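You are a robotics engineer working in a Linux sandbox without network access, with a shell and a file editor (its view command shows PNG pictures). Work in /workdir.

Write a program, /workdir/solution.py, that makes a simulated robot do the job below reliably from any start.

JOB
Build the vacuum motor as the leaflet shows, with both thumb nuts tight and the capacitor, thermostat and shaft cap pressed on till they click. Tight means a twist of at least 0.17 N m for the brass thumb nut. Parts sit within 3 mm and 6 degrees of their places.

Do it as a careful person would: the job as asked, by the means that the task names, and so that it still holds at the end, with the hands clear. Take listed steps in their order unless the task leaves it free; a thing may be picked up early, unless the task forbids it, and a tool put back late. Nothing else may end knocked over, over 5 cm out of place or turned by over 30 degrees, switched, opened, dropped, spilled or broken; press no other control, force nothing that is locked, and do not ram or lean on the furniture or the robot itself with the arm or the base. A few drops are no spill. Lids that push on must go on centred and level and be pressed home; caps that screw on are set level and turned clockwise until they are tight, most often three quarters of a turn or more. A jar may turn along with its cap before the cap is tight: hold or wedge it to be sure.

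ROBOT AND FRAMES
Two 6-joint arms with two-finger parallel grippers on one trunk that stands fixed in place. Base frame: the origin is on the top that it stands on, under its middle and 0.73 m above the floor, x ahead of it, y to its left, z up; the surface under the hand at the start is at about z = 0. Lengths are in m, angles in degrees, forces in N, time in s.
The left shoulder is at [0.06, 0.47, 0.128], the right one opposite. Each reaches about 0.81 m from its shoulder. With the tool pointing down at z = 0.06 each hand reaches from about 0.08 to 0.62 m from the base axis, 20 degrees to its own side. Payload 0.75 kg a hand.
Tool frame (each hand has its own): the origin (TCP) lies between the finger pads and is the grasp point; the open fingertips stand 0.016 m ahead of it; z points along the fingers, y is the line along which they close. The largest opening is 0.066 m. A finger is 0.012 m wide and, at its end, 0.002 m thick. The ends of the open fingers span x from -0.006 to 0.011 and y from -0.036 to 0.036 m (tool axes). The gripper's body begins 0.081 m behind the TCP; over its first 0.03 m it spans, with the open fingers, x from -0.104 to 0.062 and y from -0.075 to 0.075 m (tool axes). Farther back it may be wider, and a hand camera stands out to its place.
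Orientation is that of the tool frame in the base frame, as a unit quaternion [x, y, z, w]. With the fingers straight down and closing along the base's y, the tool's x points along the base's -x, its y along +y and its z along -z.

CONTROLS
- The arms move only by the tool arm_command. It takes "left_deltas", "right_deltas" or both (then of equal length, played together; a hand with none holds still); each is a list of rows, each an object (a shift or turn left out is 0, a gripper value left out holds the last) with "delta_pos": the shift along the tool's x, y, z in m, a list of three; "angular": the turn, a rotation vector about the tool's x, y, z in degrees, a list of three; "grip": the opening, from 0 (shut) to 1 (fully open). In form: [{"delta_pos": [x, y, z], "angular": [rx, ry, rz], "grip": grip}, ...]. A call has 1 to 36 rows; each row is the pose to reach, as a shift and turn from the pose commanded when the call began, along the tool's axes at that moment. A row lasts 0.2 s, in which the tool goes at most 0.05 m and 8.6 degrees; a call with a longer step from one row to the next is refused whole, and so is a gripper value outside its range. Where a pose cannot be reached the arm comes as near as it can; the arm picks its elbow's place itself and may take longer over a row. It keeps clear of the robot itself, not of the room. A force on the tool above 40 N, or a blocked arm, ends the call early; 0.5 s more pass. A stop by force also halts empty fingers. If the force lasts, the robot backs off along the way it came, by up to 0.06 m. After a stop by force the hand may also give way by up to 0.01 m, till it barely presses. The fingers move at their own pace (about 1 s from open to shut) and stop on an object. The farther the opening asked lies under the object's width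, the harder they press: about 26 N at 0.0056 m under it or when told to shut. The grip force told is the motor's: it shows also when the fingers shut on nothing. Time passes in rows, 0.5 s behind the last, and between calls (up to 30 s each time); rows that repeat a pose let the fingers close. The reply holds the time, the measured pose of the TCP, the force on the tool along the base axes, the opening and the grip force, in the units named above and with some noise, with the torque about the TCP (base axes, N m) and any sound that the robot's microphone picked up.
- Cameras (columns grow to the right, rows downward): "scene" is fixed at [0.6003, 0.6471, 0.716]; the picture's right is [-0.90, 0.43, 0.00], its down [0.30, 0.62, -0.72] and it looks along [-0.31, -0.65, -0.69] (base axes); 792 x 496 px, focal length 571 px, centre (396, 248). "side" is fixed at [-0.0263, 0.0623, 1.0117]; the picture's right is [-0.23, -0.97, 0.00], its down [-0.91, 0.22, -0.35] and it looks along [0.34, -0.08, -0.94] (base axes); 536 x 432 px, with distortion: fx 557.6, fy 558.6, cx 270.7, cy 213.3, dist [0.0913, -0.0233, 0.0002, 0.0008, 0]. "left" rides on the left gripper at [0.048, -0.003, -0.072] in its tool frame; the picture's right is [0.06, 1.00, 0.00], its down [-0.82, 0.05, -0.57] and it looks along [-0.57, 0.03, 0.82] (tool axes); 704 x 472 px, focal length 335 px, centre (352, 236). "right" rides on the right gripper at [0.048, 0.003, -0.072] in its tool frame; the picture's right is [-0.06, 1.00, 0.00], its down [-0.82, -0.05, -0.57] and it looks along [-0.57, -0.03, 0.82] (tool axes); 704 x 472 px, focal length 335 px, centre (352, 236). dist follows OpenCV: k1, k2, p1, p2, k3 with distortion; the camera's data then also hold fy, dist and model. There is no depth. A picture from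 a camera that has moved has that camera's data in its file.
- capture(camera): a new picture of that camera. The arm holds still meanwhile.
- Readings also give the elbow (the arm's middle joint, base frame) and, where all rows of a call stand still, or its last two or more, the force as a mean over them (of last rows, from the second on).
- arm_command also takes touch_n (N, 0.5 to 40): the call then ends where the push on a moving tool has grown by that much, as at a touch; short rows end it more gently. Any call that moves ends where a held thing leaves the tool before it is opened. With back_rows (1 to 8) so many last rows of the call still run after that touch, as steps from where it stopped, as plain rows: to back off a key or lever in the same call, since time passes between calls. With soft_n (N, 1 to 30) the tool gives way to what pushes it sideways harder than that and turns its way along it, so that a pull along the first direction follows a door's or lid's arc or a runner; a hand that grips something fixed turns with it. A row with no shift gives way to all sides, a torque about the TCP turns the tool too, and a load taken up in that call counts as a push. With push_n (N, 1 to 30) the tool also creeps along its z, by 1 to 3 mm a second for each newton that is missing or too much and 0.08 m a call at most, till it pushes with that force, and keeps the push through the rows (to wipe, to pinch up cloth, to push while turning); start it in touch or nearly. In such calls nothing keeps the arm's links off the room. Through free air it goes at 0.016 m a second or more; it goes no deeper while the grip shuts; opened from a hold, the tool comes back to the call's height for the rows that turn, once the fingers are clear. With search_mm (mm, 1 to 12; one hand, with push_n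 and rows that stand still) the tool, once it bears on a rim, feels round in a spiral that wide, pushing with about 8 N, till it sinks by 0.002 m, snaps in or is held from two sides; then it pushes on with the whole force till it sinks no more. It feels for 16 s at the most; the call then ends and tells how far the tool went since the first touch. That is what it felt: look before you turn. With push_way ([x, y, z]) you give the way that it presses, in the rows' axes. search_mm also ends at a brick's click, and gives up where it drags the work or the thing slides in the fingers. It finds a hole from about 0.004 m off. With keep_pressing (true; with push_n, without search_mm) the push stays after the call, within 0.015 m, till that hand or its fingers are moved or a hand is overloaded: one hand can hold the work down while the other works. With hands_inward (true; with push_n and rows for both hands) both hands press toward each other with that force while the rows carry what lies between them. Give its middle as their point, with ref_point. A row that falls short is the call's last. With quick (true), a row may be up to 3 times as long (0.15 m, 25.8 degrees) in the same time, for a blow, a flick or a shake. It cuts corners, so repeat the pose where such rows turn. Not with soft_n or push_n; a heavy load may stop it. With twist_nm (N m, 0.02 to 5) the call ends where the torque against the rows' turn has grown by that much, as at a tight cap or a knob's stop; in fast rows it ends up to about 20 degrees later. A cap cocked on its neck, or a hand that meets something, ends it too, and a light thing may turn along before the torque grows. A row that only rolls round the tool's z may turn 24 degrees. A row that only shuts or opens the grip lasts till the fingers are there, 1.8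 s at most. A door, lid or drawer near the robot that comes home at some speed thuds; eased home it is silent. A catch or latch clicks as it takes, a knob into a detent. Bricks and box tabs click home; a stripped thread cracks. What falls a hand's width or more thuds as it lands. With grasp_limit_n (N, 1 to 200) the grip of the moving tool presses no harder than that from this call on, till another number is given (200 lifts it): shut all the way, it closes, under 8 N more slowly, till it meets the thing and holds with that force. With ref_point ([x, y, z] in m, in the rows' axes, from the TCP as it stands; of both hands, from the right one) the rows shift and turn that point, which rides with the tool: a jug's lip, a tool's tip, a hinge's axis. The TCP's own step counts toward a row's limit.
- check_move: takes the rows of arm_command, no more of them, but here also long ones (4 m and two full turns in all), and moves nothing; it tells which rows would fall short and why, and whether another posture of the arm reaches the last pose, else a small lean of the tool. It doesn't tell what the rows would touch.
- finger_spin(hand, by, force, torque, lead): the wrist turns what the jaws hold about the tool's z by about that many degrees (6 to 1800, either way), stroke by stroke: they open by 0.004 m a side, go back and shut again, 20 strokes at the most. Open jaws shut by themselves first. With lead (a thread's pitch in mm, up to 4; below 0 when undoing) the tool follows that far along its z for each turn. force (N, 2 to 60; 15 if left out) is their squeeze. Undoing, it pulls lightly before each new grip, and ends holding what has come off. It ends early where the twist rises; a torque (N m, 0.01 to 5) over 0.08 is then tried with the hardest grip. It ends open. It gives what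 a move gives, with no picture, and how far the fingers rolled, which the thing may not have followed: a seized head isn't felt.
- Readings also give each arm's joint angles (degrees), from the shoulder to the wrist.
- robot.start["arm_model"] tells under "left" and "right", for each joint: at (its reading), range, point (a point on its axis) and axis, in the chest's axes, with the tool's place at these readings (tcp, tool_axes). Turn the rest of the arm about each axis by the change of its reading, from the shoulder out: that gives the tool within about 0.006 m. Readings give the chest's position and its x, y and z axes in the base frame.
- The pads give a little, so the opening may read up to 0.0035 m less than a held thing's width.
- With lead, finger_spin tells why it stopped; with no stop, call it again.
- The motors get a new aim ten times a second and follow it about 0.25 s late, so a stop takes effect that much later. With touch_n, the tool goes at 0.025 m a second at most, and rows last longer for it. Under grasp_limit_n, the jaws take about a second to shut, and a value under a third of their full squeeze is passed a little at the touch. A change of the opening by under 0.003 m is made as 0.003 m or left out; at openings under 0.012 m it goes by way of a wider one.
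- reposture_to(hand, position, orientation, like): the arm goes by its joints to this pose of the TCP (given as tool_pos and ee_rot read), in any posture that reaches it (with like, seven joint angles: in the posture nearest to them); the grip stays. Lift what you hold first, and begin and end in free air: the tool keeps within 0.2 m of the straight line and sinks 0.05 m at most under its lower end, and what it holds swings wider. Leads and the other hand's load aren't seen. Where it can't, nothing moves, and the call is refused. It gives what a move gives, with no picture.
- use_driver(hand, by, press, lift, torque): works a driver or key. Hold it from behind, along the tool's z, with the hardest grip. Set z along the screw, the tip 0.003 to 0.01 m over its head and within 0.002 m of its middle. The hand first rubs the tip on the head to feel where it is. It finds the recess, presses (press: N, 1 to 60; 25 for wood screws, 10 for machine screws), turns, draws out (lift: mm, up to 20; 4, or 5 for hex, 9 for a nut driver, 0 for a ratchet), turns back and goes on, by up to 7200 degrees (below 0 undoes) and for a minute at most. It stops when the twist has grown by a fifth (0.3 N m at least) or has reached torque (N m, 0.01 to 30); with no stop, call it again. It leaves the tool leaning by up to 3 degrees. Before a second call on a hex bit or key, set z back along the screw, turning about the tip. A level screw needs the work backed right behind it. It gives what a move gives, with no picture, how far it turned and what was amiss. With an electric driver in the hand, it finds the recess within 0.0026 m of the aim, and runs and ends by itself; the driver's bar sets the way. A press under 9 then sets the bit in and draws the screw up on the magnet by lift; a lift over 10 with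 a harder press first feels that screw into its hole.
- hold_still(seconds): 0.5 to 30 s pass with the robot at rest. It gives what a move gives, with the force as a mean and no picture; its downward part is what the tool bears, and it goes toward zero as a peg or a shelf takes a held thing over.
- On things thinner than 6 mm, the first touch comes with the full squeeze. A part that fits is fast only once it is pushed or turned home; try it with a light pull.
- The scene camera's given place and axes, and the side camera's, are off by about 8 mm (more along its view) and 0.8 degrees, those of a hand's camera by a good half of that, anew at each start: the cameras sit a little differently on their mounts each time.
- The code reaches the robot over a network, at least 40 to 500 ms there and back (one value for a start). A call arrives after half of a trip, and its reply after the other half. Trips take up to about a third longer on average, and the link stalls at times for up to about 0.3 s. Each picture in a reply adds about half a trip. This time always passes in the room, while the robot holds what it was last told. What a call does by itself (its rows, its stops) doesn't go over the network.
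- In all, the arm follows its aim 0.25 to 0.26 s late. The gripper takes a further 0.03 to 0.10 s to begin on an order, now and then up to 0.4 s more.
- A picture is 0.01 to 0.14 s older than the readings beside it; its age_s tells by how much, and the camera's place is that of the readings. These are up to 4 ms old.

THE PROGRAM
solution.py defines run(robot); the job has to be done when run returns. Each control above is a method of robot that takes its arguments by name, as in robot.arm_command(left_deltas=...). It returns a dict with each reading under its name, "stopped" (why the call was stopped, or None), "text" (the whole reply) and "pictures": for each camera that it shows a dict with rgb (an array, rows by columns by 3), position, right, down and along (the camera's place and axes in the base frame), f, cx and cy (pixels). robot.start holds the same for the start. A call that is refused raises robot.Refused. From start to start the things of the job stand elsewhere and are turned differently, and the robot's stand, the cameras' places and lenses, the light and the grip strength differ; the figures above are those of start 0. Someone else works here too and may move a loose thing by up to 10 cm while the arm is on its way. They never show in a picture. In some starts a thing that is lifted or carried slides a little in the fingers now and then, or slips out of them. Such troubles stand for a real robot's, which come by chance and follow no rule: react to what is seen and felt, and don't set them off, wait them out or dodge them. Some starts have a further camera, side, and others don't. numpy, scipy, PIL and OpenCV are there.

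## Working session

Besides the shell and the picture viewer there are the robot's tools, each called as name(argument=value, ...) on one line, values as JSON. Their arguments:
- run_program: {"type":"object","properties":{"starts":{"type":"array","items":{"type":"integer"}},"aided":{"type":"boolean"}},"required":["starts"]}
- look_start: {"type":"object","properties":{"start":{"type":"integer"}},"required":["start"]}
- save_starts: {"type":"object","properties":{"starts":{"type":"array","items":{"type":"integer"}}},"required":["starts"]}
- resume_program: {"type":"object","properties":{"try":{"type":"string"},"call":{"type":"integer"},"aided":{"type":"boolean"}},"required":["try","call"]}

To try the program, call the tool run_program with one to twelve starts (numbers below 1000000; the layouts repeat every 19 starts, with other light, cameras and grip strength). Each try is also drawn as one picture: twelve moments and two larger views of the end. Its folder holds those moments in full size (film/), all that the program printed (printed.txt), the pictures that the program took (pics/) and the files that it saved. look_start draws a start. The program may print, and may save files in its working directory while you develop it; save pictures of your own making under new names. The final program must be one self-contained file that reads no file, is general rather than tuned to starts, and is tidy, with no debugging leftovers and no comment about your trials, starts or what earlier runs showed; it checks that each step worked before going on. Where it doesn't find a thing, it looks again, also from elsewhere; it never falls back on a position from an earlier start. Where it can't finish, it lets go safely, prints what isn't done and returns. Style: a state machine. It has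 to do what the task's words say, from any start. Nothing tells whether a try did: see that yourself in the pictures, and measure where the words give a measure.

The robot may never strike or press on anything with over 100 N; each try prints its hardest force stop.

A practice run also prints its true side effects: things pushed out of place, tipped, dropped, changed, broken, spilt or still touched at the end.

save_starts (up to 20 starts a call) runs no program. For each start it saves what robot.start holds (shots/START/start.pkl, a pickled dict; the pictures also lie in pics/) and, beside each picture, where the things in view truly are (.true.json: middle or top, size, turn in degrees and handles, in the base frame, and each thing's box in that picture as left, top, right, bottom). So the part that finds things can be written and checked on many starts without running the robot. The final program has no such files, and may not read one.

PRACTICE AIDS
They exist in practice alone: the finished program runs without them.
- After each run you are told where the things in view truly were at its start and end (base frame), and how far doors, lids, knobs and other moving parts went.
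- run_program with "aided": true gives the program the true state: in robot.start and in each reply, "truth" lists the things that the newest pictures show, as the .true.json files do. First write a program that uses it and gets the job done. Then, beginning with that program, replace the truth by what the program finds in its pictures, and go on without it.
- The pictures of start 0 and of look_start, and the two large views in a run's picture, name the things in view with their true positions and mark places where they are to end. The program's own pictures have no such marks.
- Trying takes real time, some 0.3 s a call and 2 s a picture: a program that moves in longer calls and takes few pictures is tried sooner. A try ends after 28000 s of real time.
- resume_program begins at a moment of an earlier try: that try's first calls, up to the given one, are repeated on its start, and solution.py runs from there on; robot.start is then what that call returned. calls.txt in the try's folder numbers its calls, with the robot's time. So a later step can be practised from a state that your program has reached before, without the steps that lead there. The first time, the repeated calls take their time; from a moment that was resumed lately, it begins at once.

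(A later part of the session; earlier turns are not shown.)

```bash
cd /workdir && cat src/65_spot.py src/30_parts.py; cat harness.py exp.py | head -220
```

```text
# ---------------------------------------------------------------- finding parts by their paint and outline

# Each paint is a mix of (share, means, spreads) over log red/green, log blue/green and log brightness.
PAINTS = {
    "mat": [(0.85, -0.30, -0.17, 4.39, 0.04, 0.035, 0.20), (0.15, -0.26, -0.16, 3.95, 0.05, 0.05, 0.35)],
    "wood": [(0.80, 0.22, -0.37, 4.74, 0.035, 0.05, 0.22), (0.20, 0.22, -0.36, 4.25, 0.04, 0.06, 0.40)],
    "steel": [(0.65, 0.05, -0.06, 4.89, 0.07, 0.04, 0.28), (0.20, -0.25, -0.17, 4.10, 0.12, 0.05, 0.21),
              (0.15, 0.21, -0.36, 4.38, 0.05, 0.08, 0.19)],
    "grey": [(0.90, 0.02, -0.06, 4.60, 0.035, 0.035, 0.25), (0.10, -0.13, -0.11, 4.11, 0.07, 0.04, 0.20)],
    "iron": [(0.71, 0.01, -0.02, 4.31, 0.04, 0.04, 0.23), (0.29, 0.00, -0.13, 3.90, 0.21, 0.07, 0.37)],
    "black": [(0.73, 0.02, -0.04, 3.98, 0.04, 0.04, 0.23), (0.27, -0.08, -0.14, 3.69, 0.11, 0.09, 0.32)],
    "hole": [(0.6, 0.02, -0.10, 3.60, 0.10, 0.10, 0.40), (0.4, 0.15, -0.35, 3.80, 0.20, 0.25, 0.40)],
    "white": [(0.81, 0.04, -0.12, 5.05, 0.03, 0.04, 0.26), (0.19, 0.04, -0.16, 4.52, 0.05, 0.04, 0.23)],
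    "copper": [(0.43, 0.54, -0.56, 4.37, 0.06, 0.08, 0.29), (0.39, 0.65, -0.74, 4.15, 0.05, 0.09, 0.29),
               (0.18, 0.30, -0.34, 4.21, 0.14, 0.11, 0.68)],
    "brown": [(0.89, 0.48, -0.29, 4.27, 0.05, 0.05, 0.20), (0.11, 0.42, -0.34, 3.94, 0.13, 0.10, 0.33)],
    "brass": [(0.46, 0.27, -0.96, 4.51, 0.03, 0.10, 0.17), (0.39, -0.06, -0.83, 3.69, 0.12, 0.30, 0.25),
              (0.15, 0.19, -0.65, 4.47, 0.06, 0.12, 0.22)],
    "yellow": [(0.85, 0.19, -1.10, 4.75, 0.03, 0.11, 0.18), (0.15, 0.20, -1.25, 4.35, 0.04, 0.18, 0.22)],
    "red": [(0.55, 0.88, -0.14, 4.42, 0.13, 0.05, 0.20), (0.2, 0.56, -0.10, 4.59, 0.14, 0.04, 0.18),
            (0.25, 1.00, -0.24, 3.80, 0.13, 0.08, 0.28)]}
PAINT_INDEX = {name: index for index, name in enumerate(PAINTS)}
MAT_RGB, WOOD_RGB = np.array([62, 87, 72]), np.array([141, 112, 74])


def hues(rgb):
    logs = np.log(rgb + 10)
    return np.stack([logs[..., 0] - logs[..., 1], logs[..., 2] - logs[..., 1], logs.mean(-1)], -1)


def odds_table():
    """How much likelier each paint is than bare bench, in fortieths of a log.

    There is a row for each of 64 levels of red, green and blue: over the table, over the mat's edge and over the mat.
    The last row stands for a pixel that tells nothing.
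    """
    colours = hues(np.indices((64, 64, 64), np.float32).reshape(3, -1).T * 4 + 2)

    def density(mix):
        return mix[0] * np.exp(-0.5 * (((colours - mix[1:4]) / mix[4:]) ** 2).sum(1)) / (15.7 * np.prod(mix[4:]))

    likely = [np.log(0.25 + sum(map(density, mixes)), dtype=np.float32) for mixes in PAINTS.values()]
    bare = np.maximum([likely[1], np.maximum(*likely[:2]), likely[0]], functools.reduce(np.maximum, likely) - 3.7)
    return np.stack([np.append(np.round(40 * np.clip(paint - bare, -3, 3)), 0).astype(np.int8) for paint in likely], 1)


ODDS = odds_table()


def on_level(picture, pixels, height):
    """Where the rays through pixels meet a level plane."""
    camera = picture.camera
    rays = picture.rays(pixels) @ camera[:3, :3].T
    return camera[:3, 3] + rays * (height - camera[2, 3]) / np.minimum(rays[..., 2:], -0.01)


def bench_view(picture):
    """The colours evened out by those of mat and table, each pixel's place on the bench, and the mat's pixels."""
    rgb = cv2.GaussianBlur(picture.rgb.astype(np.float32), (0, 0), 0.8)
    places = np.array([on_level(picture, row, MAT_TOP)[:, :2].astype(np.float32)
                       for row in np.indices(rgb.shape[:2], np.int16)[::-1].transpose(1, 2, 0)])
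    red, blue, _ = np.moveaxis(hues(rgb), -1, 0)
    bench = (picture.free > 0) & (abs(places[..., 0] - 0.29) < 0.29) & (abs(places[..., 1]) < 0.6)
    green = bench & (red < -0.17) & (blue < 0.1)
    wooden = bench & (abs(red - 0.22) < 0.12) & (abs(blue + 0.38) < 0.17)
    gain = np.median(np.vstack([MAT_RGB / (rgb[green] + 0.1), WOOD_RGB / (rgb[wooden] + 0.1), np.ones(3)]), 0)
    return np.clip(rgb * gain, 0, 255), places, green


def find_mat(pictures):
    """The mat's near right and far left corners."""
    points = []
    for picture in pictures:
        _, places, green = bench_view(picture)
        green = cv2.morphologyEx(green.astype(np.uint8), cv2.MORPH_OPEN, np.ones((7, 7), np.uint8)) > 0
        near = ((places - picture.camera[:2, 3]) ** 2).sum(2) + (picture.camera[2, 3] - MAT_TOP) ** 2 < 0.38 ** 2
        points.append(places[green & near][::3])
    return np.percentile(np.vstack(points), (0.05, 99.95), axis=0) + [[-0.001], [0.001]]


def with_odds(picture, scene):
    """A copy of the picture that has for each pixel its row in the table of odds."""
    rgb, places, _ = bench_view(picture)
    x, y = places[..., 0], places[..., 1]
    inside = np.min([x - scene.mat[0, 0], y - scene.mat[0, 1], scene.mat[1, 0] - x, scene.mat[1, 1] - y], 0)
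    ground = np.digitize(inside, (-0.009, 0.009))
    colour = (rgb.astype(np.uint8) >> 2) @ np.array([4096, 64, 1], np.int32)
    view = copy.copy(picture)
    view.free = picture.free * (x < scene.mat[1, 0] + 0.015) * (x > -0.05) * (abs(y) < 0.6)
    view.rows = np.where(view.free, ground * 64 ** 3 + colour, -1).astype(np.int32)
    return view


def odds_of(view, paint, every=1):
    return ODDS[view.rows[::every, ::every], PAINT_INDEX[paint]].astype(np.float32) / 40


def blank_out(view, clouds, frame=np.eye(4)):
    """Takes no more notice of what the outlines of clouds of points cover."""
    covered, to_camera = np.zeros_like(view.free), inverse(view.camera) @ frame
    for cloud in clouds:
        seen = apply(to_camera, cloud)
        seen = seen[seen[:, 2] > 0.03]
        if len(seen) > 2:
            cv2.fillConvexPoly(covered, cv2.convexHull(np.round(view.project(seen)).astype(np.int32)), 1)
    covered = cv2.dilate(covered, np.ones((7, 7), np.uint8)) > 0
    view.rows[covered], view.free[covered] = -1, 0


def painted_samples(view, shape, frame):
    """Face samples in sight of the camera, their paints, and the square millimetres that each stands for."""
    way = unit(apply(inverse(frame), view.camera[:3, 3]) - shape.centre)
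    return samples_towards(shape, tuple(np.round(5 * way)), tuple(np.round(2 * frame[2, :3])))


@functools.lru_cache(maxsize=2000)
def samples_towards(shape, way, up):
    every, way = max(1, len(shape.faces) // 330), unit(np.array(way))
    index = shape.shuffle[::every]
    index = index[shape.normals[index] @ way > 0.1]
    index = index[~shape.hides(shape.faces[index], shape.centre + 0.25 * way)]
    facing = shape.normals[index] @ way
    mirrors_bench = (shape.paints[index] == "steel") & ((2 * facing[:, None] * shape.normals[index] - way) @ up < 0)
    paints = np.array([PAINT_INDEX[paint] for paint in shape.paints[index]])
    return shape.faces[index], paints, facing * np.where(mirrors_bench, 0.05, 1) * every * (1.3 * shape.step / MM) ** 2


def paint_scores(view, samples, frames):
    """For each pose in the camera's frame, the mean odds of the samples' paints."""
    points, paints, areas = samples
    pixels = view.project(points @ frames[:, :3, :3].transpose(0, 2, 1) + frames[:, None, :3, 3])
    columns, rows = np.moveaxis(np.round(pixels).astype(int), -1, 0)
    height, width = view.free.shape
    inside = (columns >= 0) & (columns < width) & (rows >= 0) & (rows < height)
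    odds = ODDS[view.rows[rows.clip(0, height - 1), columns.clip(0, width - 1)], paints]
    return (odds * inside) @ areas / (40 * areas.sum())


class Sighting(Thing):
    """A part as one picture shows it.

    quality tells how well colours and edges agree, lead how much better they do than in any other pose.
    """

    def __init__(self, kind, view, found, slant):
        seen = found.frame @ shift(*-kind.shape.centre)
        super().__init__(kind, view.camera @ seen, slant)
        samples = painted_samples(view, kind.shape, self.frame)
        self.view, self.shown, self.lead = view, found.shown, 0.0
        self.size = math.sqrt(samples[2].sum()) * (0.9 if slant else 1)
        colours = paint_scores(view, samples, seen[None])[0]
        self.quality = colours / 3 / max(found.shown, 0.6) + 2.5 * (found.score - 0.45)
        self.merit = self.size * self.quality * self.shown


def resting_poses(scene, kind, view, pixel):
    """Groups of like poses in which a part may lie at a pixel: level, or propped on the mat's edge if that is near."""
    shape, place, camera = kind.shape, on_level(view, pixel, 0.018), view.camera[:3, 3]
    gaps = np.r_[place[:2] - scene.mat[0], scene.mat[1] - place[:2]]
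    hinge = np.cross(Z, (-X, -Y, X, Y)[np.argmin(gaps)])
    props = [(0, floor) for floor in {MAT_TOP * (gaps.min() > margin) for margin in (-0.005, 0.008)}]
    if abs(gaps.min()) < min(shape.radius, 0.045) + 0.003:
        props += [(slant, 0) for slant in (16, 32, 48)]
    for rotations in kind.postures(9 if shape.radius > 0.04 else 18):
        size = np.ptp(shape.cloud @ rotations[0].T, axis=0)
        for slant, floor in props:
            if slant and size[2] > 1.1 * size[:2].min():
                continue
            group = []
            for rotation in about(hinge, slant) @ rotations:
                height = floor - ((shape.cloud - shape.centre) @ rotation[2]).min()
                centre = camera + (place - camera) * (height - camera[2]) / (place[2] - camera[2])
                group.append(pose(rotation, centre - rotation @ shape.centre))
            yield group, slant


def slid(view, shape, frame, reach):
    """The level shift of a pose, up to reach, that suits the colours best, and how well."""
    line, to_camera = np.linspace(-reach, reach, 7), inverse(view.camera)
    guesses = np.tile(frame, (49, 1, 1))
    guesses[:, :2, 3] += np.stack(np.meshgrid(line, line), -1).reshape(-1, 2)
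    scores = paint_scores(view, painted_samples(view, shape, frame), to_camera @ guesses)
    return scores.max(), guesses[scores.argmax()]


def sight(view, scene, kind, pixel, thorough):
    """The likely ways to explain what lies round a pixel as a part of that kind; if thorough, at every heading."""
    rough, reach = [], 0.25 * kind.shape.radius + 0.003
    for group, slant in resting_poses(scene, kind, view, pixel):
        guesses = sorted((slid(view, kind.shape, frame, reach) for frame in group), key=lambda guess: -guess[0])
        others = [guess for guess in guesses if np.linalg.norm(gap(guess[1], guesses[0][1])[3:]) > 0.7]
        chosen = guesses if thorough and not slant else guesses[:1] + others[:not slant]
        rough += [(*guess, slant) for guess in chosen]
    least = max(0.5, 0.6 * max(guess[0] for guess in rough))
    return [refine(view, kind, frame, slant) for score, frame, slant in rough if score > least]


def refine(view, kind, frame, slant):
    """Brings a rough pose onto the colours, then onto the edges."""
    shape, to_camera, chance = kind.shape, inverse(view.camera), np.random.default_rng(0)
    middle, centred = frame @ shift(*shape.centre), shift(*-shape.centre)
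    samples, tilt = painted_samples(view, shape, frame), 8 if slant else 0.7
    leeway = np.r_[np.array([1, 1, 0]) * (0.05 * shape.radius + MM), np.radians([tilt / 2, tilt / 2, 4])]
    for scale in (1, 0.6, 0.3):
        steps = np.vstack([np.zeros(6), chance.normal(size=(40, 6)) * leeway * scale])
        guesses = np.tile(middle, (len(steps), 1, 1))
        guesses[:, :3, :3] = Rotation.from_rotvec(steps[:, 3:]).as_matrix() @ middle[:3, :3]
        guesses[:, :3, 3] += steps[:, :3]
        middle = guesses[paint_scores(view, samples, to_camera @ guesses @ centred).argmax()]
    prior = certainty((2.5, 2.5, 3 if slant else 1.5), (tilt, tilt, 5), to_camera[:3, :3])
    return Sighting(kind, view, fit(view, [(shape, centred)], to_camera @ middle, prior), slant)


def sharpened(sighting, view):
    """A sighting from close by, with its distance taken from its size in the picture."""
    shape = sighting.kind.shape
    to_camera, tilt = inverse(view.camera), 8 if sighting.slant else 1
    prior = certainty(3, (tilt, tilt, 5), to_camera[:3, :3])
    middle = to_camera @ sighting.frame @ shift(*shape.centre)
    found = fit(view, [(shape, shift(*-shape.centre))], middle, prior, slide=9, tries=9)
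    return Sighting(sighting.kind, view, found, sighting.slant)


def print_on_top(picture, scene, capacitor):
    """How much more print the capacitor shows near its top than near its foot."""
    frame = inverse(picture.camera) @ sharpened(capacitor, with_odds(picture, scene)).frame
    side = -np.sign(frame[:3, 1] @ frame[:3, 3])
    if abs(frame[:3, 1] @ unit(frame[:3, 3])) < 0.25:
        return 0.0
    marks = []
    for middle in (17.5, 6.5):
        patch = [[(x, side * 6.25, middle + z) for x in np.linspace(-6, 6, 25)] for z in np.linspace(-3, 3, 13)]
        pixels = picture.project(apply(frame, np.array(patch) * MM))
        if not picture.in_view(pixels).all():
            return 0.0
        tone = picture.sample(picture.tone, pixels)[..., 0]
        marks.append((np.percentile(tone, 90, axis=1) - tone.mean(1)).mean())
    return marks[0] - marks[1]


def seeds(view, kind):
    """Pixels round which a kind's key paints are thick."""
    size = min(kind.shape.radius, 0.035) * view.focal / view.camera[2, 3] / 2
    thick = cv2.GaussianBlur(np.max([odds_of(view, paint, 2) for paint in kind.keys], 0, initial=0), (0, 0), 0.6 * size)
    peaks = (thick >= cv2.dilate(thick, np.ones((int(size) | 1,) * 2, np.uint8))) & (thick > 0.28)
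    return 2.0 * np.argwhere(peaks)[:, ::-1]


def overlap(a, b):
    """Whether two things claim the same room."""
    small, large = sorted((a, b), key=lambda thing: thing.kind.shape.radius)
    away = (apply(large.frame, large.kind.shape.cloud) - small.centre) * [1, 1, 0.5]
    return np.linalg.norm(away, axis=1).min() < 0.009 or np.linalg.norm((large.centre - small.centre)[:2]) < 0.018


def alike(a, b):
    """Whether two things are the same to the eye, the capacitor's print aside."""
    frames = [a.frame] + [a.frame @ a.kind.over] * (a.kind.shape is CAPACITOR)
    return (a.kind is b.kind and np.linalg.norm(a.centre - b.centre) < 0.009 + 0.1 * a.kind.shape.radius
            and min(a.kind.difference(frame, b.frame) for frame in frames) < 22)


def share_in_view(picture, thing):
    seen = apply(inverse(picture.camera) @ thing.frame, thing.kind.shape.cloud[::5])
    return picture.in_view(picture.project(seen)).mean() * (0.05 < seen[0, 2] < 0.4)


def resighted(thing, view):
    return refine(view, thing.kind, slid(view, thing.kind.shape, thing.frame, 0.007)[1], thing.slant)


def confirmed(sighting, scene, views, look):
    """The best of the sightings that all views give of the same pose, with the quality of them all."""
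    others = [view for view in views if view is not sighting.view and share_in_view(view, sighting) > 0.8]
    sightings = [sighting] + [look(sighting, view) for view in others]
    weights = [each.shown * (0.3 / np.linalg.norm(each.centre - each.view.camera[:3, 3])) ** 2 for each in sightings]
< truncated lines 279-314 >
...ivals = [other.quality for other in ranked if overlap(sighting, other) and not alike(sighting, other)]
                sighting.lead = sighting.quality - max(rivals, default=0)
                kept.append(sighting)
                for view in views:
                    blank_out(view, sighting.kind.shape.pieces, sighting.frame)
    return kept


def find_deck(pictures, scene):
    """Roughly where the middle of the housing's grey deck is."""
    grid = np.mgrid[0.05:0.55:0.004, -0.4:0.4:0.004, MAT_TOP + DECK * MM:1][..., 0].transpose(1, 2, 0)
    total, count = 0, 0.5
    for picture in pictures:
        view = with_odds(picture, scene)
        pixels = view.project(apply(inverse(view.camera), grid))
        total, count = total + view.sample(odds_of(view, "grey"), pixels), count + view.in_view(pixels)
    grey = cv2.GaussianBlur(total / count, (0, 0), 9)
    return grid[np.unravel_index(grey.argmax(), grey.shape)]


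def sight_housing(picture, scene, deck):
    """The housing's pose: its round body gives the place, its two black sockets the heading."""
    view, to_camera = with_odds(picture, scene), inverse(picture.camera)
    frame = slid(view, DRUM, shift(deck[0], deck[1], MAT_TOP), 0.045)[1]
    frame = slid(view, DRUM, frame, 0.012)[1]
    prior = certainty((8, 8, 10), (3, 3, 0.1), to_camera[:3, :3])
    frame = picture.camera @ fit(picture, [(DRUM, np.eye(4))], to_camera @ frame, prior, slide=15, tries=15).frame
    turned = [slid(view, SOCKETS, frame @ pose(about(Z, yaw)), 0.003) for yaw in range(0, 360, 3)]
    return max(turned, key=lambda guess: guess[0])[1]


# ---------------------------------------------------------------- the parts, measured in millimetres

STUD, PIN, DECK = 38, 42.5, 44
STUD_HOLES = [(-STUD, 0, 3.4), (STUD, 0, 3.4)]


def frame_of_blocks(x, y, width, depth, wall, low, high, paint):
    left, right, near, far = x - width / 2, x + width / 2, y - depth / 2, y + depth / 2
    return [block(xs, ys, low, high, paint) for xs, ys in (
        ((left, right), (near, near + wall)), ((left, right), (far - wall, far)),
        ((left, left + wall), (near, far)), ((right - wall, right), (near, far)))]


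def windings(low, high):
    pieces = []
    for middle in (90, 270):
        angles = np.radians(middle + np.linspace(-55, 55, 5))
        for a, b in zip(angles, angles[1:]):
            corners = [(r * math.cos(t), r * math.sin(t)) for r, t in ((20.8, a), (27.8, a), (27.8, b), (20.8, b))]
            pieces.append(Solid(low, high, "copper", outline=corners))
    return pieces


def span(sign, a, b):
    return sorted((sign * a, sign * b))


SIDES = (-1, 1)
HOUSING = Shape(
    disc(127.7, 37.6, DECK, "grey", "steel", bore=9.6), disc(132.2, 10, 37.6, "steel"),
    disc(35.7, DECK, DECK + 4.6, "grey", bore=26.7),
    disc(22.7, DECK, DECK + 5.5, "black", bore=16.5, at=(27, -41.8)),
    *frame_of_blocks(-26, -40.9, 26.3, 19.4, 2.7, DECK, DECK + 5.7, "black"), step=2)
DRUM, SOCKETS = Shape(*HOUSING.solids[:3], step=2), Shape(*HOUSING.solids[3:])
RODS = [Shape(disc(5.1, DECK, 143.6, "steel", at=(s * STUD, 0)), disc(6, 143.6, 158, "steel", at=(s * STUD, 0)))
        for s in SIDES]
THERMOSTAT = Shape(disc(15.6, 0, 17, "black"), disc(15.6, 17, 22, "steel"), step=1)
CAPACITOR = Shape(block((-10, 10), (-6.25, 6.25), 0, 24, "yellow"), step=1)
BEARING = Shape(disc(26, 0, 11.8, "steel", bore=21), disc(21, 0.1, 11.7, "red", bore=15),
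                disc(15, 0, 11.8, "steel", bore=9.6), step=1)
SPACER = Shape(disc(16, 0, 32, "steel", bore=6.5), step=1)
COIL = Shape(plate([(46, 11), (24.7, 27.7)], 7, 29, "iron", holes=STUD_HOLES + [(0, 0, 19.5)]),
             *windings(0, 7), *windings(29, 36))
ARMATURE = Shape(
    disc(9, 0, 21.5, "steel"), disc(13, 21.5, 27.5, "steel"), disc(13.5, 27.5, 30.5, "copper", top=27),
    disc(27, 30.5, 40, "copper", top=31), disc(35.6, 40, 67, "iron"), disc(32.5, 67, 80.6, "copper", top=26),
    disc(22.3, 80.6, 105.7, "copper"), disc(9, 105.7, 160, "steel"))
PLATE = Shape(
    plate([(47, 9), (14, 24.1)], 17, 22, "brown", holes=STUD_HOLES + [(0, 0, 12.75)]),
    *[block((-12.1, 12.1), span(s, 20, 52), 17, 22, "brown") for s in SIDES],
    *[block(span(t, 8.5, 11.7), span(s, 16.2, 46), 22, 26.2, "brown") for s in SIDES for t in SIDES],
    *[disc(3.8, 22, 33, "brass", at=(0, s * PIN)) for s in SIDES],
    *[disc(16, 0, 17, "brown", at=(s * STUD, 0), bore=6.8) for s in SIDES])
BRUSH = Shape(disc(16, 0, 17.8, "black", bore=5.5), block((-8, 8), (-24.5, -6), 0, 18, "brass"),
              block((-3.2, 3.2), (-29, -24.5), 3, 14, "black"), step=1)
NYLON = Shape(disc(16, 0, 18.6, "white", bore=6.4), step=1)
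BRACKET = Shape(
    plate([(49, 10.1), (15, 26.7)], 0, 5.7, "grey", holes=STUD_HOLES + [(0, 0, 7.6)]),
    disc(35.8, 5.7, 10.4, "grey", bore=26.5),
    *[block((-12, 12), span(s, 21.9, 26.7), 5.7, 13.6, "grey") for s in SIDES])
NUT = Shape(disc(22, 10, 22, "brass", bore=5.8), disc(14.4, 0, 10, "brass", bore=5.8), step=1)
BLADE = np.array([(9.4, -1), (24.5, -1), (24.5, 1), (9.4, 1)])
FAN = Shape(disc(50, 0, 2.5, "white", bore=9.7), disc(19.2, 2.5, 24, "white", bore=9.7),
            *[Solid(2.5, 13.5, "white", outline=BLADE @ about(Z, angle)[:2, :2]) for angle in range(0, 360, 45)])
CAP = Shape(disc(17.2, 0, 10, "red", bore=9.6), disc(17.2, 10, 12.3, "red"),
            disc(17.2, 12.3, 14.6, "red", top=13.5), step=1)
STAND = Shape(disc(44, 0, 27, "wood", bore=10.2))


# ======== DEV HARNESS
import pickle, io, os, time, traceback, json
np.set_printoptions(precision=1, suppress=True, linewidth=200)
class Proxy:
    def __init__(s, r, n=0): s._r, s.n, s.t, s.start, s.Refused = r, n, 0, r.start, r.Refused
    def __getattr__(s, k):
        f = getattr(s._r, k)
        def call(**kw):
            s.n += 1; out = f(**kw); s.t = out.get('t', s.t); s.last = out
            odd = [l for l in out['text'].split('\n') if not re.match(r't:|left_|right_|chest |(left|right) joints allow|hardest press|stops so far', l)]
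            if k != 'capture' and (out.get('stopped') or odd): LOG('  !', k, out.get('stopped'), odd)
            return out
        return call
def _shared():
    d = {}
    for k, v in list(globals().items()):
        if isinstance(v, (Shape, Hull)) or (isinstance(v, type) and k[0].isupper() and v.__module__ == Job.__module__): d['g:' + k] = v
    for i, v in enumerate(RODS): d[f'r:{i}'] = v
    for k, v in KINDS.items(): d['k:' + k] = v
    for i, v in enumerate(STEPS): d[f's:{i}'] = v
    return d
def _new(cls): return cls.__new__(cls)
def snapshot(obj, path):
    ids = {id(v): k for k, v in _shared().items()}; ids[id(_new)] = 'new'
    class P(pickle.Pickler):
        def persistent_id(s, o):
            if isinstance(o, Proxy): return 'robot'
            if isinstance(o, Picture): return 'none'
            return ids.get(id(o))
        def reducer_override(s, o):
            if id(type(o)) in ids and not isinstance(o, BaseException):
                st = dict(o.__dict__)
                if isinstance(o, Job): st['pictures'] = []
                if isinstance(o, Site): st.update(strains=None, choices=None, stances={}, obstacles=None, screens=())
                if isinstance(o, Arm): st['reply'] = {k: v for k, v in st['reply'].items() if k != 'pictures'}
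                return _new, (type(o),), st
            return NotImplemented
    with open(path, 'wb') as f: P(f).dump(obj)
def unsnap(path, robot):
    d = {**_shared(), 'robot': robot, 'none': None, 'new': _new}
    class U(pickle.Unpickler):
        def persistent_load(s, k): return d[k]
    return U(open(path, 'rb')).load()
_log = []
def LOG(*a):
    with open('log.txt', 'a') as f: print(ROBOT.n, f'{ROBOT.t:.0f}s', *a, file=f)
def mm(v): return np.round(np.asarray(v) * 1e3, 1)
def show_pose(F): return f'{mm(F[:3,3])} {np.round(np.degrees(turn_vector(F[:3,:3])),1)}'
def draw(picture, bodies, name):
    k = 2; im = cv2.resize(picture.rgb, None, fx=k, fy=k, interpolation=cv2.INTER_CUBIC)
    for j, (mem, fr, scr) in enumerate(bodies):
        P, T = visible_edges(mem, fr, scr, limit=1500); uv = picture.project(apply(fr, P))
        for u, v in (uv[picture.in_view(uv)] + .5) * k - .5:
            cv2.circle(im, (int(round(u * 16)), int(round(v * 16))), 11, [(255, 0, 255), (0, 255, 255)][j % 2], -1, cv2.LINE_AA, 4)
    os.makedirs('dbg', exist_ok=True); cv2.imwrite(f'dbg/{name}.jpg', im[..., ::-1])
_fal = fit_and_learn; _drawn = [None, []]
def fit_and_learn(picture, members, predict, doubt, noise, **o):
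    out = _fal(picture, members, predict, doubt, noise, **o)
    if len(doubt) < 30:
        if _drawn[0] is not picture: _drawn[:] = picture, []
        _drawn[1].append((members, out[0].frame, o.get('screens', ())))
        draw(picture, _drawn[1], f'{ROBOT.n:04d}_{picture.arm.name}')
        LOG(f'    fit {picture.arm.name[0]} n{len(members)} {out[0].score:.2f} shown {out[0].shown:.2f} d', mm(gap(predict(np.zeros(len(doubt))), out[0].frame)[:3]))
    return out
_exam = Job.examine
def examine(job, last):
    o = _exam(job, last); draw(o.view, [([(o.kind.shape, np.eye(4))], inverse(o.view.camera) @ o.frame, ())], f'{ROBOT.n:04d}_{o.view.arm.name}')
    LOG(f'    seen {o.kind.name} q{o.quality:.2f} lead {o.lead:.2f} n{len(job.pictures)} at', mm(o.centre), 'moved', mm(o.centre - job.thing.centre), f'{o.kind.difference(o.frame, job.thing.frame):.0f}deg tilt {angle_between(o.frame[:3,2],Z):.0f}', f'mark {o.mark:.2f}' if o.mark else ''); return o
Job.examine = examine
def wrap_state(name):
    f = getattr(Job, name)
    def g(self):
        os.makedirs('snap', exist_ok=True); snapshot((self, name), f'snap/{ROBOT.n}.pkl') if not os.path.exists(f'snap/{ROBOT.n}.pkl') else None
        if STOP(self, name) or time.time() > LIMIT[0] or LIMIT[1] > 12: LOG('ABORT'); raise KeyboardInterrupt
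        try: out = f(self)
        except (Trouble, ROBOT.Refused) as t: LIMIT[1] += 1; LOG('  TROUBLE', t); print('TROUBLE', ROBOT.n, self.todo[0].kind.name if self.todo else '', name, t); raise
        if name in ('screw', 'tighten'):
            a = self.carry.arm; w = inverse(self.carry.goal) @ a.wrist_at(a.tool) @ shift(z=TIP[2]); LOG(f'   stroke sw{np.ptp(self.sweep):.0f} {self.turned:.0f} tips{mm(w[:3,3])} w{a.width*1e3:.1f} tw', *TW); TW.clear()
        if name == 'plan' and self.move: mv = self.move; LOG('  move', mv.arm.name, 'lean', mv.grasp.lean, mm(mv.grasp.width), f'cost {mv.cost:.1f}', 'goal' if mv.target is self.goal else mm(mv.end[:3, 3]))
        return out
    g.__name__ = name; setattr(Job, name, g)
_glide, _press, _watch = Arm.glide, Arm.press, Job.watch
def state_of(a):
    r = a.reply; c = JOB.carry
    return (f"off {show_pose(c.offset)} " if c and c.members and c.arm is a else '') + f"F{r[a.name+'_contact_force']} M{r[a.name+'_moment']} w{a.width*1e3:.1f} {r['stopped'] or ''} {a.sounds or ''}"
def glide(a, goal, **o):
    out = _glide(a, goal, **o); g = gap(goal @ shift(*TIP), a.tool @ shift(*TIP))
    LOG('   glide', a.name[0], 'miss', mm(g[:3]), np.degrees(g[3:]).round(1), state_of(a)); return out
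def press(a, goal, force, **o):
    out = _press(a, goal, force, **o); LOG('   press', force, state_of(a)); return out
def watch(job):
    out = _watch(job); c = job.carry; LOG('  WATCH', show_pose(c.offset), 'play', show_pose(c.play), 'held', show_pose(c.grasp.frame @ c.held)); return out
_send = Arm.send
def send(a, aims, grip=None):
    q0, a0, sag = a.joints.copy(), a.aim.copy(), a.lag.copy(); out = _send(a, aims, grip); r = a.reply
    with open('sends.pkl', 'ab') as f: pickle.dump((ROBOT.n, a.name, q0, a0, np.array(aims), a.joints.copy(), sag, r[a.name + '_contact_force'], r[a.name + '_moment'], ROBOT.t, out), f)
    return out
Arm.send = send
TW = []
_grip = Arm.grip
def grip(a, o):
    b = a.tool; _grip(a, o)
    if o == 0 and JOB.move: LOG('   gripped miss', mm(gap(JOB.move.start @ JOB.move.grasp.frame @ shift(*TIP), a.tool @ shift(*TIP))[:3]), f'w{a.width*1e3:.1f}')
Arm.grip = grip
_shove, _shows, _check, _pot = Arm.shove, Scene.shows, Carry.check, print_on_top
_wring = Arm.wring
def wring(a, roll):
    out = _wring(a, roll); TW.append(f'{out*100:.0f}'); return out
Arm.wring = wring
def shove(a, goal): _shove(a, goal); LOG('   shove', state_of(a))
_fit = fit; _last = [None]
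def fit(*a, **o): _last[0] = (_fit(*a, **o), a); return _last[0][0]
def shows(sc, picture, shape, seat):
    out = _shows(sc, picture, shape, seat); f, a = _last[0]
    if len(a[1]) == 1:
        _drawn[1].append((a[1], f.frame, a[4])); draw(picture, _drawn[1], f'{ROBOT.n:04d}_{picture.arm.name}')
        LOG(f'  SHOWS {picture.arm.name[0]} {out} {f.score:.2f} shown {f.shown:.2f}', show_pose(inverse(a[2] @ shift(*shape.centre)) @ f.frame @ shift(*shape.centre)))
    else: LOG(f'  SHOWS {picture.arm.name[0]} no motor {f.score:.2f} shown {f.shown:.2f}')
    return out
def check(c, picture):
    before = c.held; _check(c, picture); LOG('  CHECK held', show_pose(c.grasp.frame @ c.held), f'w{c.arm.width*1e3:.1f}', 'SLID' if np.linalg.norm(gap(before @ shift(*c.kind.shape.centre), c.held @ shift(*c.kind.shape.centre))[:3]) > 0.0025 else '')
Arm.shove, Scene.shows, Carry.check = shove, shows, check
_cw = Carry.watch; _adopted = []; _adopt = Carry.adopt
def adopt(c, g): _adopted.append(1); _adopt(c, g)
Carry.adopt = adopt
def cwatch(c, picture):
    before = c.spot; _adopted.clear(); out = _cw(c, picture)
    if _adopted: LOG('  WIDE', picture.arm.name, show_pose(inverse(before) @ c.spot))
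    return out
Carry.watch = cwatch
Arm.glide, Arm.press, Job.watch = glide, press, watch
def STOP(job, name): return False
def PREP(job): pass
LIMIT = [time.time() + 130 * 60, 0]
def run(robot):
    global ROBOT, JOB
    src = open('/workdir/src/90_job.py').read().split('--- states', 1)[1]
    names = set(re.findall(r'def (\w+)\(self\):', src)) & (set(re.findall(r'self\.(\w+)\b(?!\()', open('/workdir/src/90_job.py').read())) | {'survey'})
    for name in names: wrap_state(name)
    try:
        if robot.start['t'] > 0.5:
            d, n = open('/workdir/resume.txt').read().split(); ROBOT = Proxy(robot, int(n))
            job, state = unsnap(f'/workdir/runs/{d}/snap/{n}.pkl', ROBOT)
        else:
            ROBOT = Proxy(robot); job, state = Job(ROBOT), 'survey'
        for a in job.arms: vars(a).setdefault('lag', np.zeros(6)); vars(a).setdefault('burden', 0); vars(a).setdefault('skew', np.zeros(6)); vars(a).setdefault('told', a.forward(a.joints))
        for k, v in dict(twists=[], doubts=[], snug=False, tight=False, tugs=0).items(): vars(job).setdefault(k, v)
        JOB = job; PREP(job)
        job.run(getattr(job, state))
    except KeyboardInterrupt: pass
    except Exception: LOG(traceback.format_exc()); print(traceback.format_exc()[-400:])
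    print('calls', ROBOT.n, 't', ROBOT.t)
def PREP(job): pass
```

```bash
cd /workdir && sed -n 270,320p src/65_spot.py; cat off.py; cat t90.py; cat lg.sh sm.sh ff.sh
```

```text
def resighted(thing, view):
    return refine(view, thing.kind, slid(view, thing.kind.shape, thing.frame, 0.007)[1], thing.slant)


def confirmed(sighting, scene, views, look):
    """The best of the sightings that all views give of the same pose, with the quality of them all."""
    others = [view for view in views if view is not sighting.view and share_in_view(view, sighting) > 0.8]
    sightings = [sighting] + [look(sighting, view) for view in others]
    weights = [each.shown * (0.3 / np.linalg.norm(each.centre - each.view.camera[:3, 3])) ** 2 for each in sightings]
    best = copy.copy(max(sightings, key=lambda each: each.quality * each.shown))
    best.quality = np.dot(weights, [each.quality for each in sightings]) / (sum(weights) + 0.3)
    best.quality -= 60 * max(scene.sunk(apply(best.frame, best.kind.shape.cloud)) - 0.003, 0)
    best.merit = best.quality * math.sqrt(best.size)
    return best


def spot(pictures, scene, stock, known=None):
    """The loose parts that pictures show, no more than are in stock; or only what lies where a known thing lay."""
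    views, kept = [with_odds(picture, scene) for picture in pictures], []
    for view in views:
        blank_out(view, scene.fixtures)
        for shape, place in scene.built:
            blank_out(view, shape.pieces, scene.housing @ place)
    for large in (True, False):
        sightings, distinct = [], []
        for view in views:
            for kind in [kind for kind in stock if stock[kind] and (kind.shape.radius > 0.03) == large]:
                if known:
                    sightings += [resighted(known, view), sharpened(known, view)]
                for pixel in seeds(view, kind):
                    place = on_level(view, pixel, 0.02)
                    close = not known or np.linalg.norm((place - known.centre)[:2]) < 0.02 + kind.shape.radius
                    if close and np.linalg.norm(place - view.camera[:3, 3]) < 0.42:
                        sightings += sight(view, scene, kind, pixel, bool(known) and not large and view in views[-2:])
        for sighting in sorted(sightings, key=lambda each: -each.merit):
            rivals = [other for other in distinct if np.linalg.norm(other.centre - sighting.centre) < 0.02]
            clear = sighting.quality > 0.25 and sighting.shown > 0.55
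            if clear and len(rivals) < 8 and not any(alike(sighting, other) for other in rivals):
                distinct.append(sighting)
        ranked = [confirmed(each, scene, views, sharpened if known else resighted) for each in distinct]
        ranked.sort(key=lambda each: -each.merit)
        for sighting in ranked:
            spare = stock[sighting.kind] > sum(other.kind is sighting.kind for other in kept)
            if spare and sighting.quality > 0.25 and not any(overlap(sighting, other) for other in kept):
                rivals = [other.quality for other in ranked if overlap(sighting, other) and not alike(sighting, other)]
                sighting.lead = sighting.quality - max(rivals, default=0)
                kept.append(sighting)
                for view in views:
                    blank_out(view, sighting.kind.shape.pieces, sighting.frame)
    return kept

"offline: load src+harness, restore a snapshot"
from dev import *
import sys,types
def boot(run,n):
    mod=types.ModuleType('sol');sys.modules['sol']=mod;g=mod.__dict__
    for f in sorted(glob.glob('/workdir/src/*.py'))+['/workdir/harness.py']: exec(compile(open(f).read(),f,'exec'),g)
    g['LOG']=lambda *a:print(*a)
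    g['ROBOT']=types.SimpleNamespace(n=0,t=0)
    d=sorted(glob.glob(f'/workdir/runs/{run}*'))[0]
    job,state=g['unsnap'](f'{d}/snap/{n}.pkl',None);g['JOB']=job
    vars(job).setdefault('twists',[])
    for a in job.arms: vars(a).setdefault('lag', np.zeros(6)); vars(a).setdefault('burden', 0); vars(a).setdefault('skew', np.zeros(6)); vars(a).setdefault('told', a.forward(a.joints))
    return mod,job,d
def picture(m,job,d,name,width=None):
    f=glob.glob(f'{d}/pics/{name}*.png')[0][:-4];a=job.arms['right' in f.split('/')[-1]]
    p=m.Picture(load(f),a);p.joints=a.backward(p.read@m.inverse(a.nominal_mount));p.width=width or a.width
    return a.mask_fingers(p)
def picfile(d,n):
    "the picture of call n"
    caps=[int(l.split()[0]) for l in open(d+'/calls.txt') if 'capture' in l]
    fs=[f for f in sorted(glob.glob(d+'/pics/*.png'),key=lambda f:int(f.split('/')[-1].split('_')[0])) if not f.split('/')[-1].startswith('000_')]
    return dict(zip(caps[::-1],fs[::-1]))[n][:-4]
def pic(m,job,d,n,width=None):
    f=picfile(d,n);a=job.arms['right' in f.split('/')[-1]]
    p=m.Picture(load(f),a);p.joints=a.backward(p.read@m.inverse(a.nominal_mount));p.width=width or a.width
    return a.mask_fingers(p)
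def all_pics(m,job,d,upto):
    out=[]
    for f in sorted(glob.glob(d+'/pics/*.png')):
        k=int(f.split('/')[-1].split('_')[0])
        if 0<k<=upto:
            a=job.arms['right' in f.split('/')[-1]];p=m.Picture(load(f[:-4]),a);p.joints=a.backward(p.read@m.inverse(a.nominal_mount));p.width=.066;out.append(a.mask_fingers(p))
    return out
from off import *
d=glob.glob('runs/048_start88')[0]
for n in (1183,1226,1275,1359,1408):
    try: m,job,_=boot('048_start88',n)
    except Exception as e: print(n,'none');continue
    print(n,[(t.kind.name,m.mm(t.centre),round(m.angle_between(t.frame[:3,2],m.Z))) for t in job.scene.things], m.mm(job.scene.mat))
m,job,d=boot('048_start73',117)
print([(t.kind.name,m.mm(t.centre)[:2]) for t in job.scene.things if t.centre[1]>.25], m.mm(job.scene.mat))
sc,thing=job.scene,job.thing
print(thing.frame.round(2))
for flip in (0,1):
  fr=thing.frame@(thing.kind.over if flip else np.eye(4))
  obs=sc.obstacles([thing]);S=m.Site(sc,thing.kind,fr@thing.kind.twins(),m.round_about(obs,fr[:3,3]))
  plain=np.vstack([m.apply(t.frame,t.kind.shape.cloud) for t in sc.things if t is not thing]);ko=np.vstack(sc.keep_out);fx=np.vstack(sc.fixtures)
  for c,(a,g) in enumerate(S.choices):
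    if a.name=='left' and g.cost%3<.01:
      for k,s in enumerate(S.strains[c]):
        if np.isfinite(s):
          T=S.frames[k]@g.frame;o=S.opening(g)
          print(flip,g.lean,round(g.width*1e3),k,f'{s:.1f}','spare',a.spare(a.joints_for(T)).round(),'things',m.mm(sc.clearance(a,T,o,plain)),'keep',m.mm(m.hand_distances(ko,T,o)),'fix',m.mm(m.hand_distances(fx,T,o)),'x',T[:3,0].round(1),'z',T[:3,2].round(1), f'{S.crowding(a,T,g):.1f}')
#!/bin/bash
# lg.sh run [from] [to] [pattern to exclude]: compact log; glides only while near the motor
grep -v "${4:- fit }" $(ls -d /workdir/runs/$1*|head -1)/log.txt | awk -v a=${2:-0} -v b=${3:-99999} '($1+0>=a && $1+0<=b) || $1+0==0' | grep -v 'glide . miss[^o]*$\|PLAN\|APPROACH\|GRASP\|CHOOSE\|SCREW\|TICK\|INSPECT\|LOWER\|RELEASE' | sed 's/  */ /g;s/\[ /[/g;s/ \]/]/g;s/glide . miss.* off /off /;s/ play \[0. 0. 0.\] \[0. 0. 0.\]//;s/ M\[[^]]*\]//' | cut -c1-${W:-170}
#!/bin/bash
# sm.sh rundir: one line a step: moves, pecks, times
python3 - "$@" <<'P'
import sys,re,glob
for r in sys.argv[1:]:
  for d in sorted(glob.glob(f'/workdir/runs/{r}*')):
    print('==',d.split('/')[-1]);cur=[];t0=0;n0=0;pecks=0
    for l in open(d+'/log.txt'):
        w=l.split()
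        if len(w)<3 or not w[0].isdigit(): print(l.rstrip()[:150]);continue
        n,t=int(w[0]),int(w[1][:-1])
        if w[2]=='move': cur.append(f"{w[3][0]}{w[5]}"+('*' if 'goal' in l else ''))
        elif w[2]=='seen' and ' n0 ' not in l: cur.append('v')
        elif w[2]=='INSERT': cur.append('I');
        elif w[2]=='LOWER': cur.append('L')
        elif w[2]=='WATCH': cur.append('w')
        elif w[2]=='WIDE': cur.append('W')
        elif w[2]=='TIGHTEN': cur.append('T')
        elif w[2]=='shove': cur.append('s')
        elif w[2]=='press': cur.append('p'+w[3])
        elif w[2]=='CENTRE': cur.append('C')
        elif w[2]=='CHECK' and 'SLID' in l: cur.append('slid')
        elif w[2]=='SHOWS': cur.append('+' if 'True' in l else '-')
        elif w[2]=='TROUBLE': cur.append(f"[{n}!{' '.join(w[3:])[-26:]}]")
        elif w[2]=='!' and 'snap' not in l: cur.append(f"[{n} {' '.join(w[4:])[:60]}]")
        elif w[2] in('TICK_OFF','REPORT'):
            s=' '.join(cur).replace('I w w','I');s=re.sub(r'(?<=[swL]) (?=[swL]\b)','',s)
            print(f"{n0}-{n} {t-t0}s {' '.join(w[3:-3])[:9]}: {s}");cur=[];t0=t;n0=n
    if cur: print(n0,'-',n,' '.join(cur))
P
#!/bin/bash
# ff.sh seed runs...
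s=$1; shift; printf '%s\n' "$@" | OMP_NUM_THREADS=1 timeout 570 xargs -P2 -n1 python3 fake.py $s 2>&1 | sed 's/| thermos/|T/g;s/| capacit/|C/g;s/| bearing/|B/g;s/| steel s/|S/g;s/| field c/|F/g;s/| armatur/|A/g;s/| brush p/|P/g;s/| brush/|b/g;s/| nylon s/|n/g;s/| end bra/|E/g;s/| thumb n/|N/g;s/| fan/|f/g;s/| shaft c/|c/g'
```

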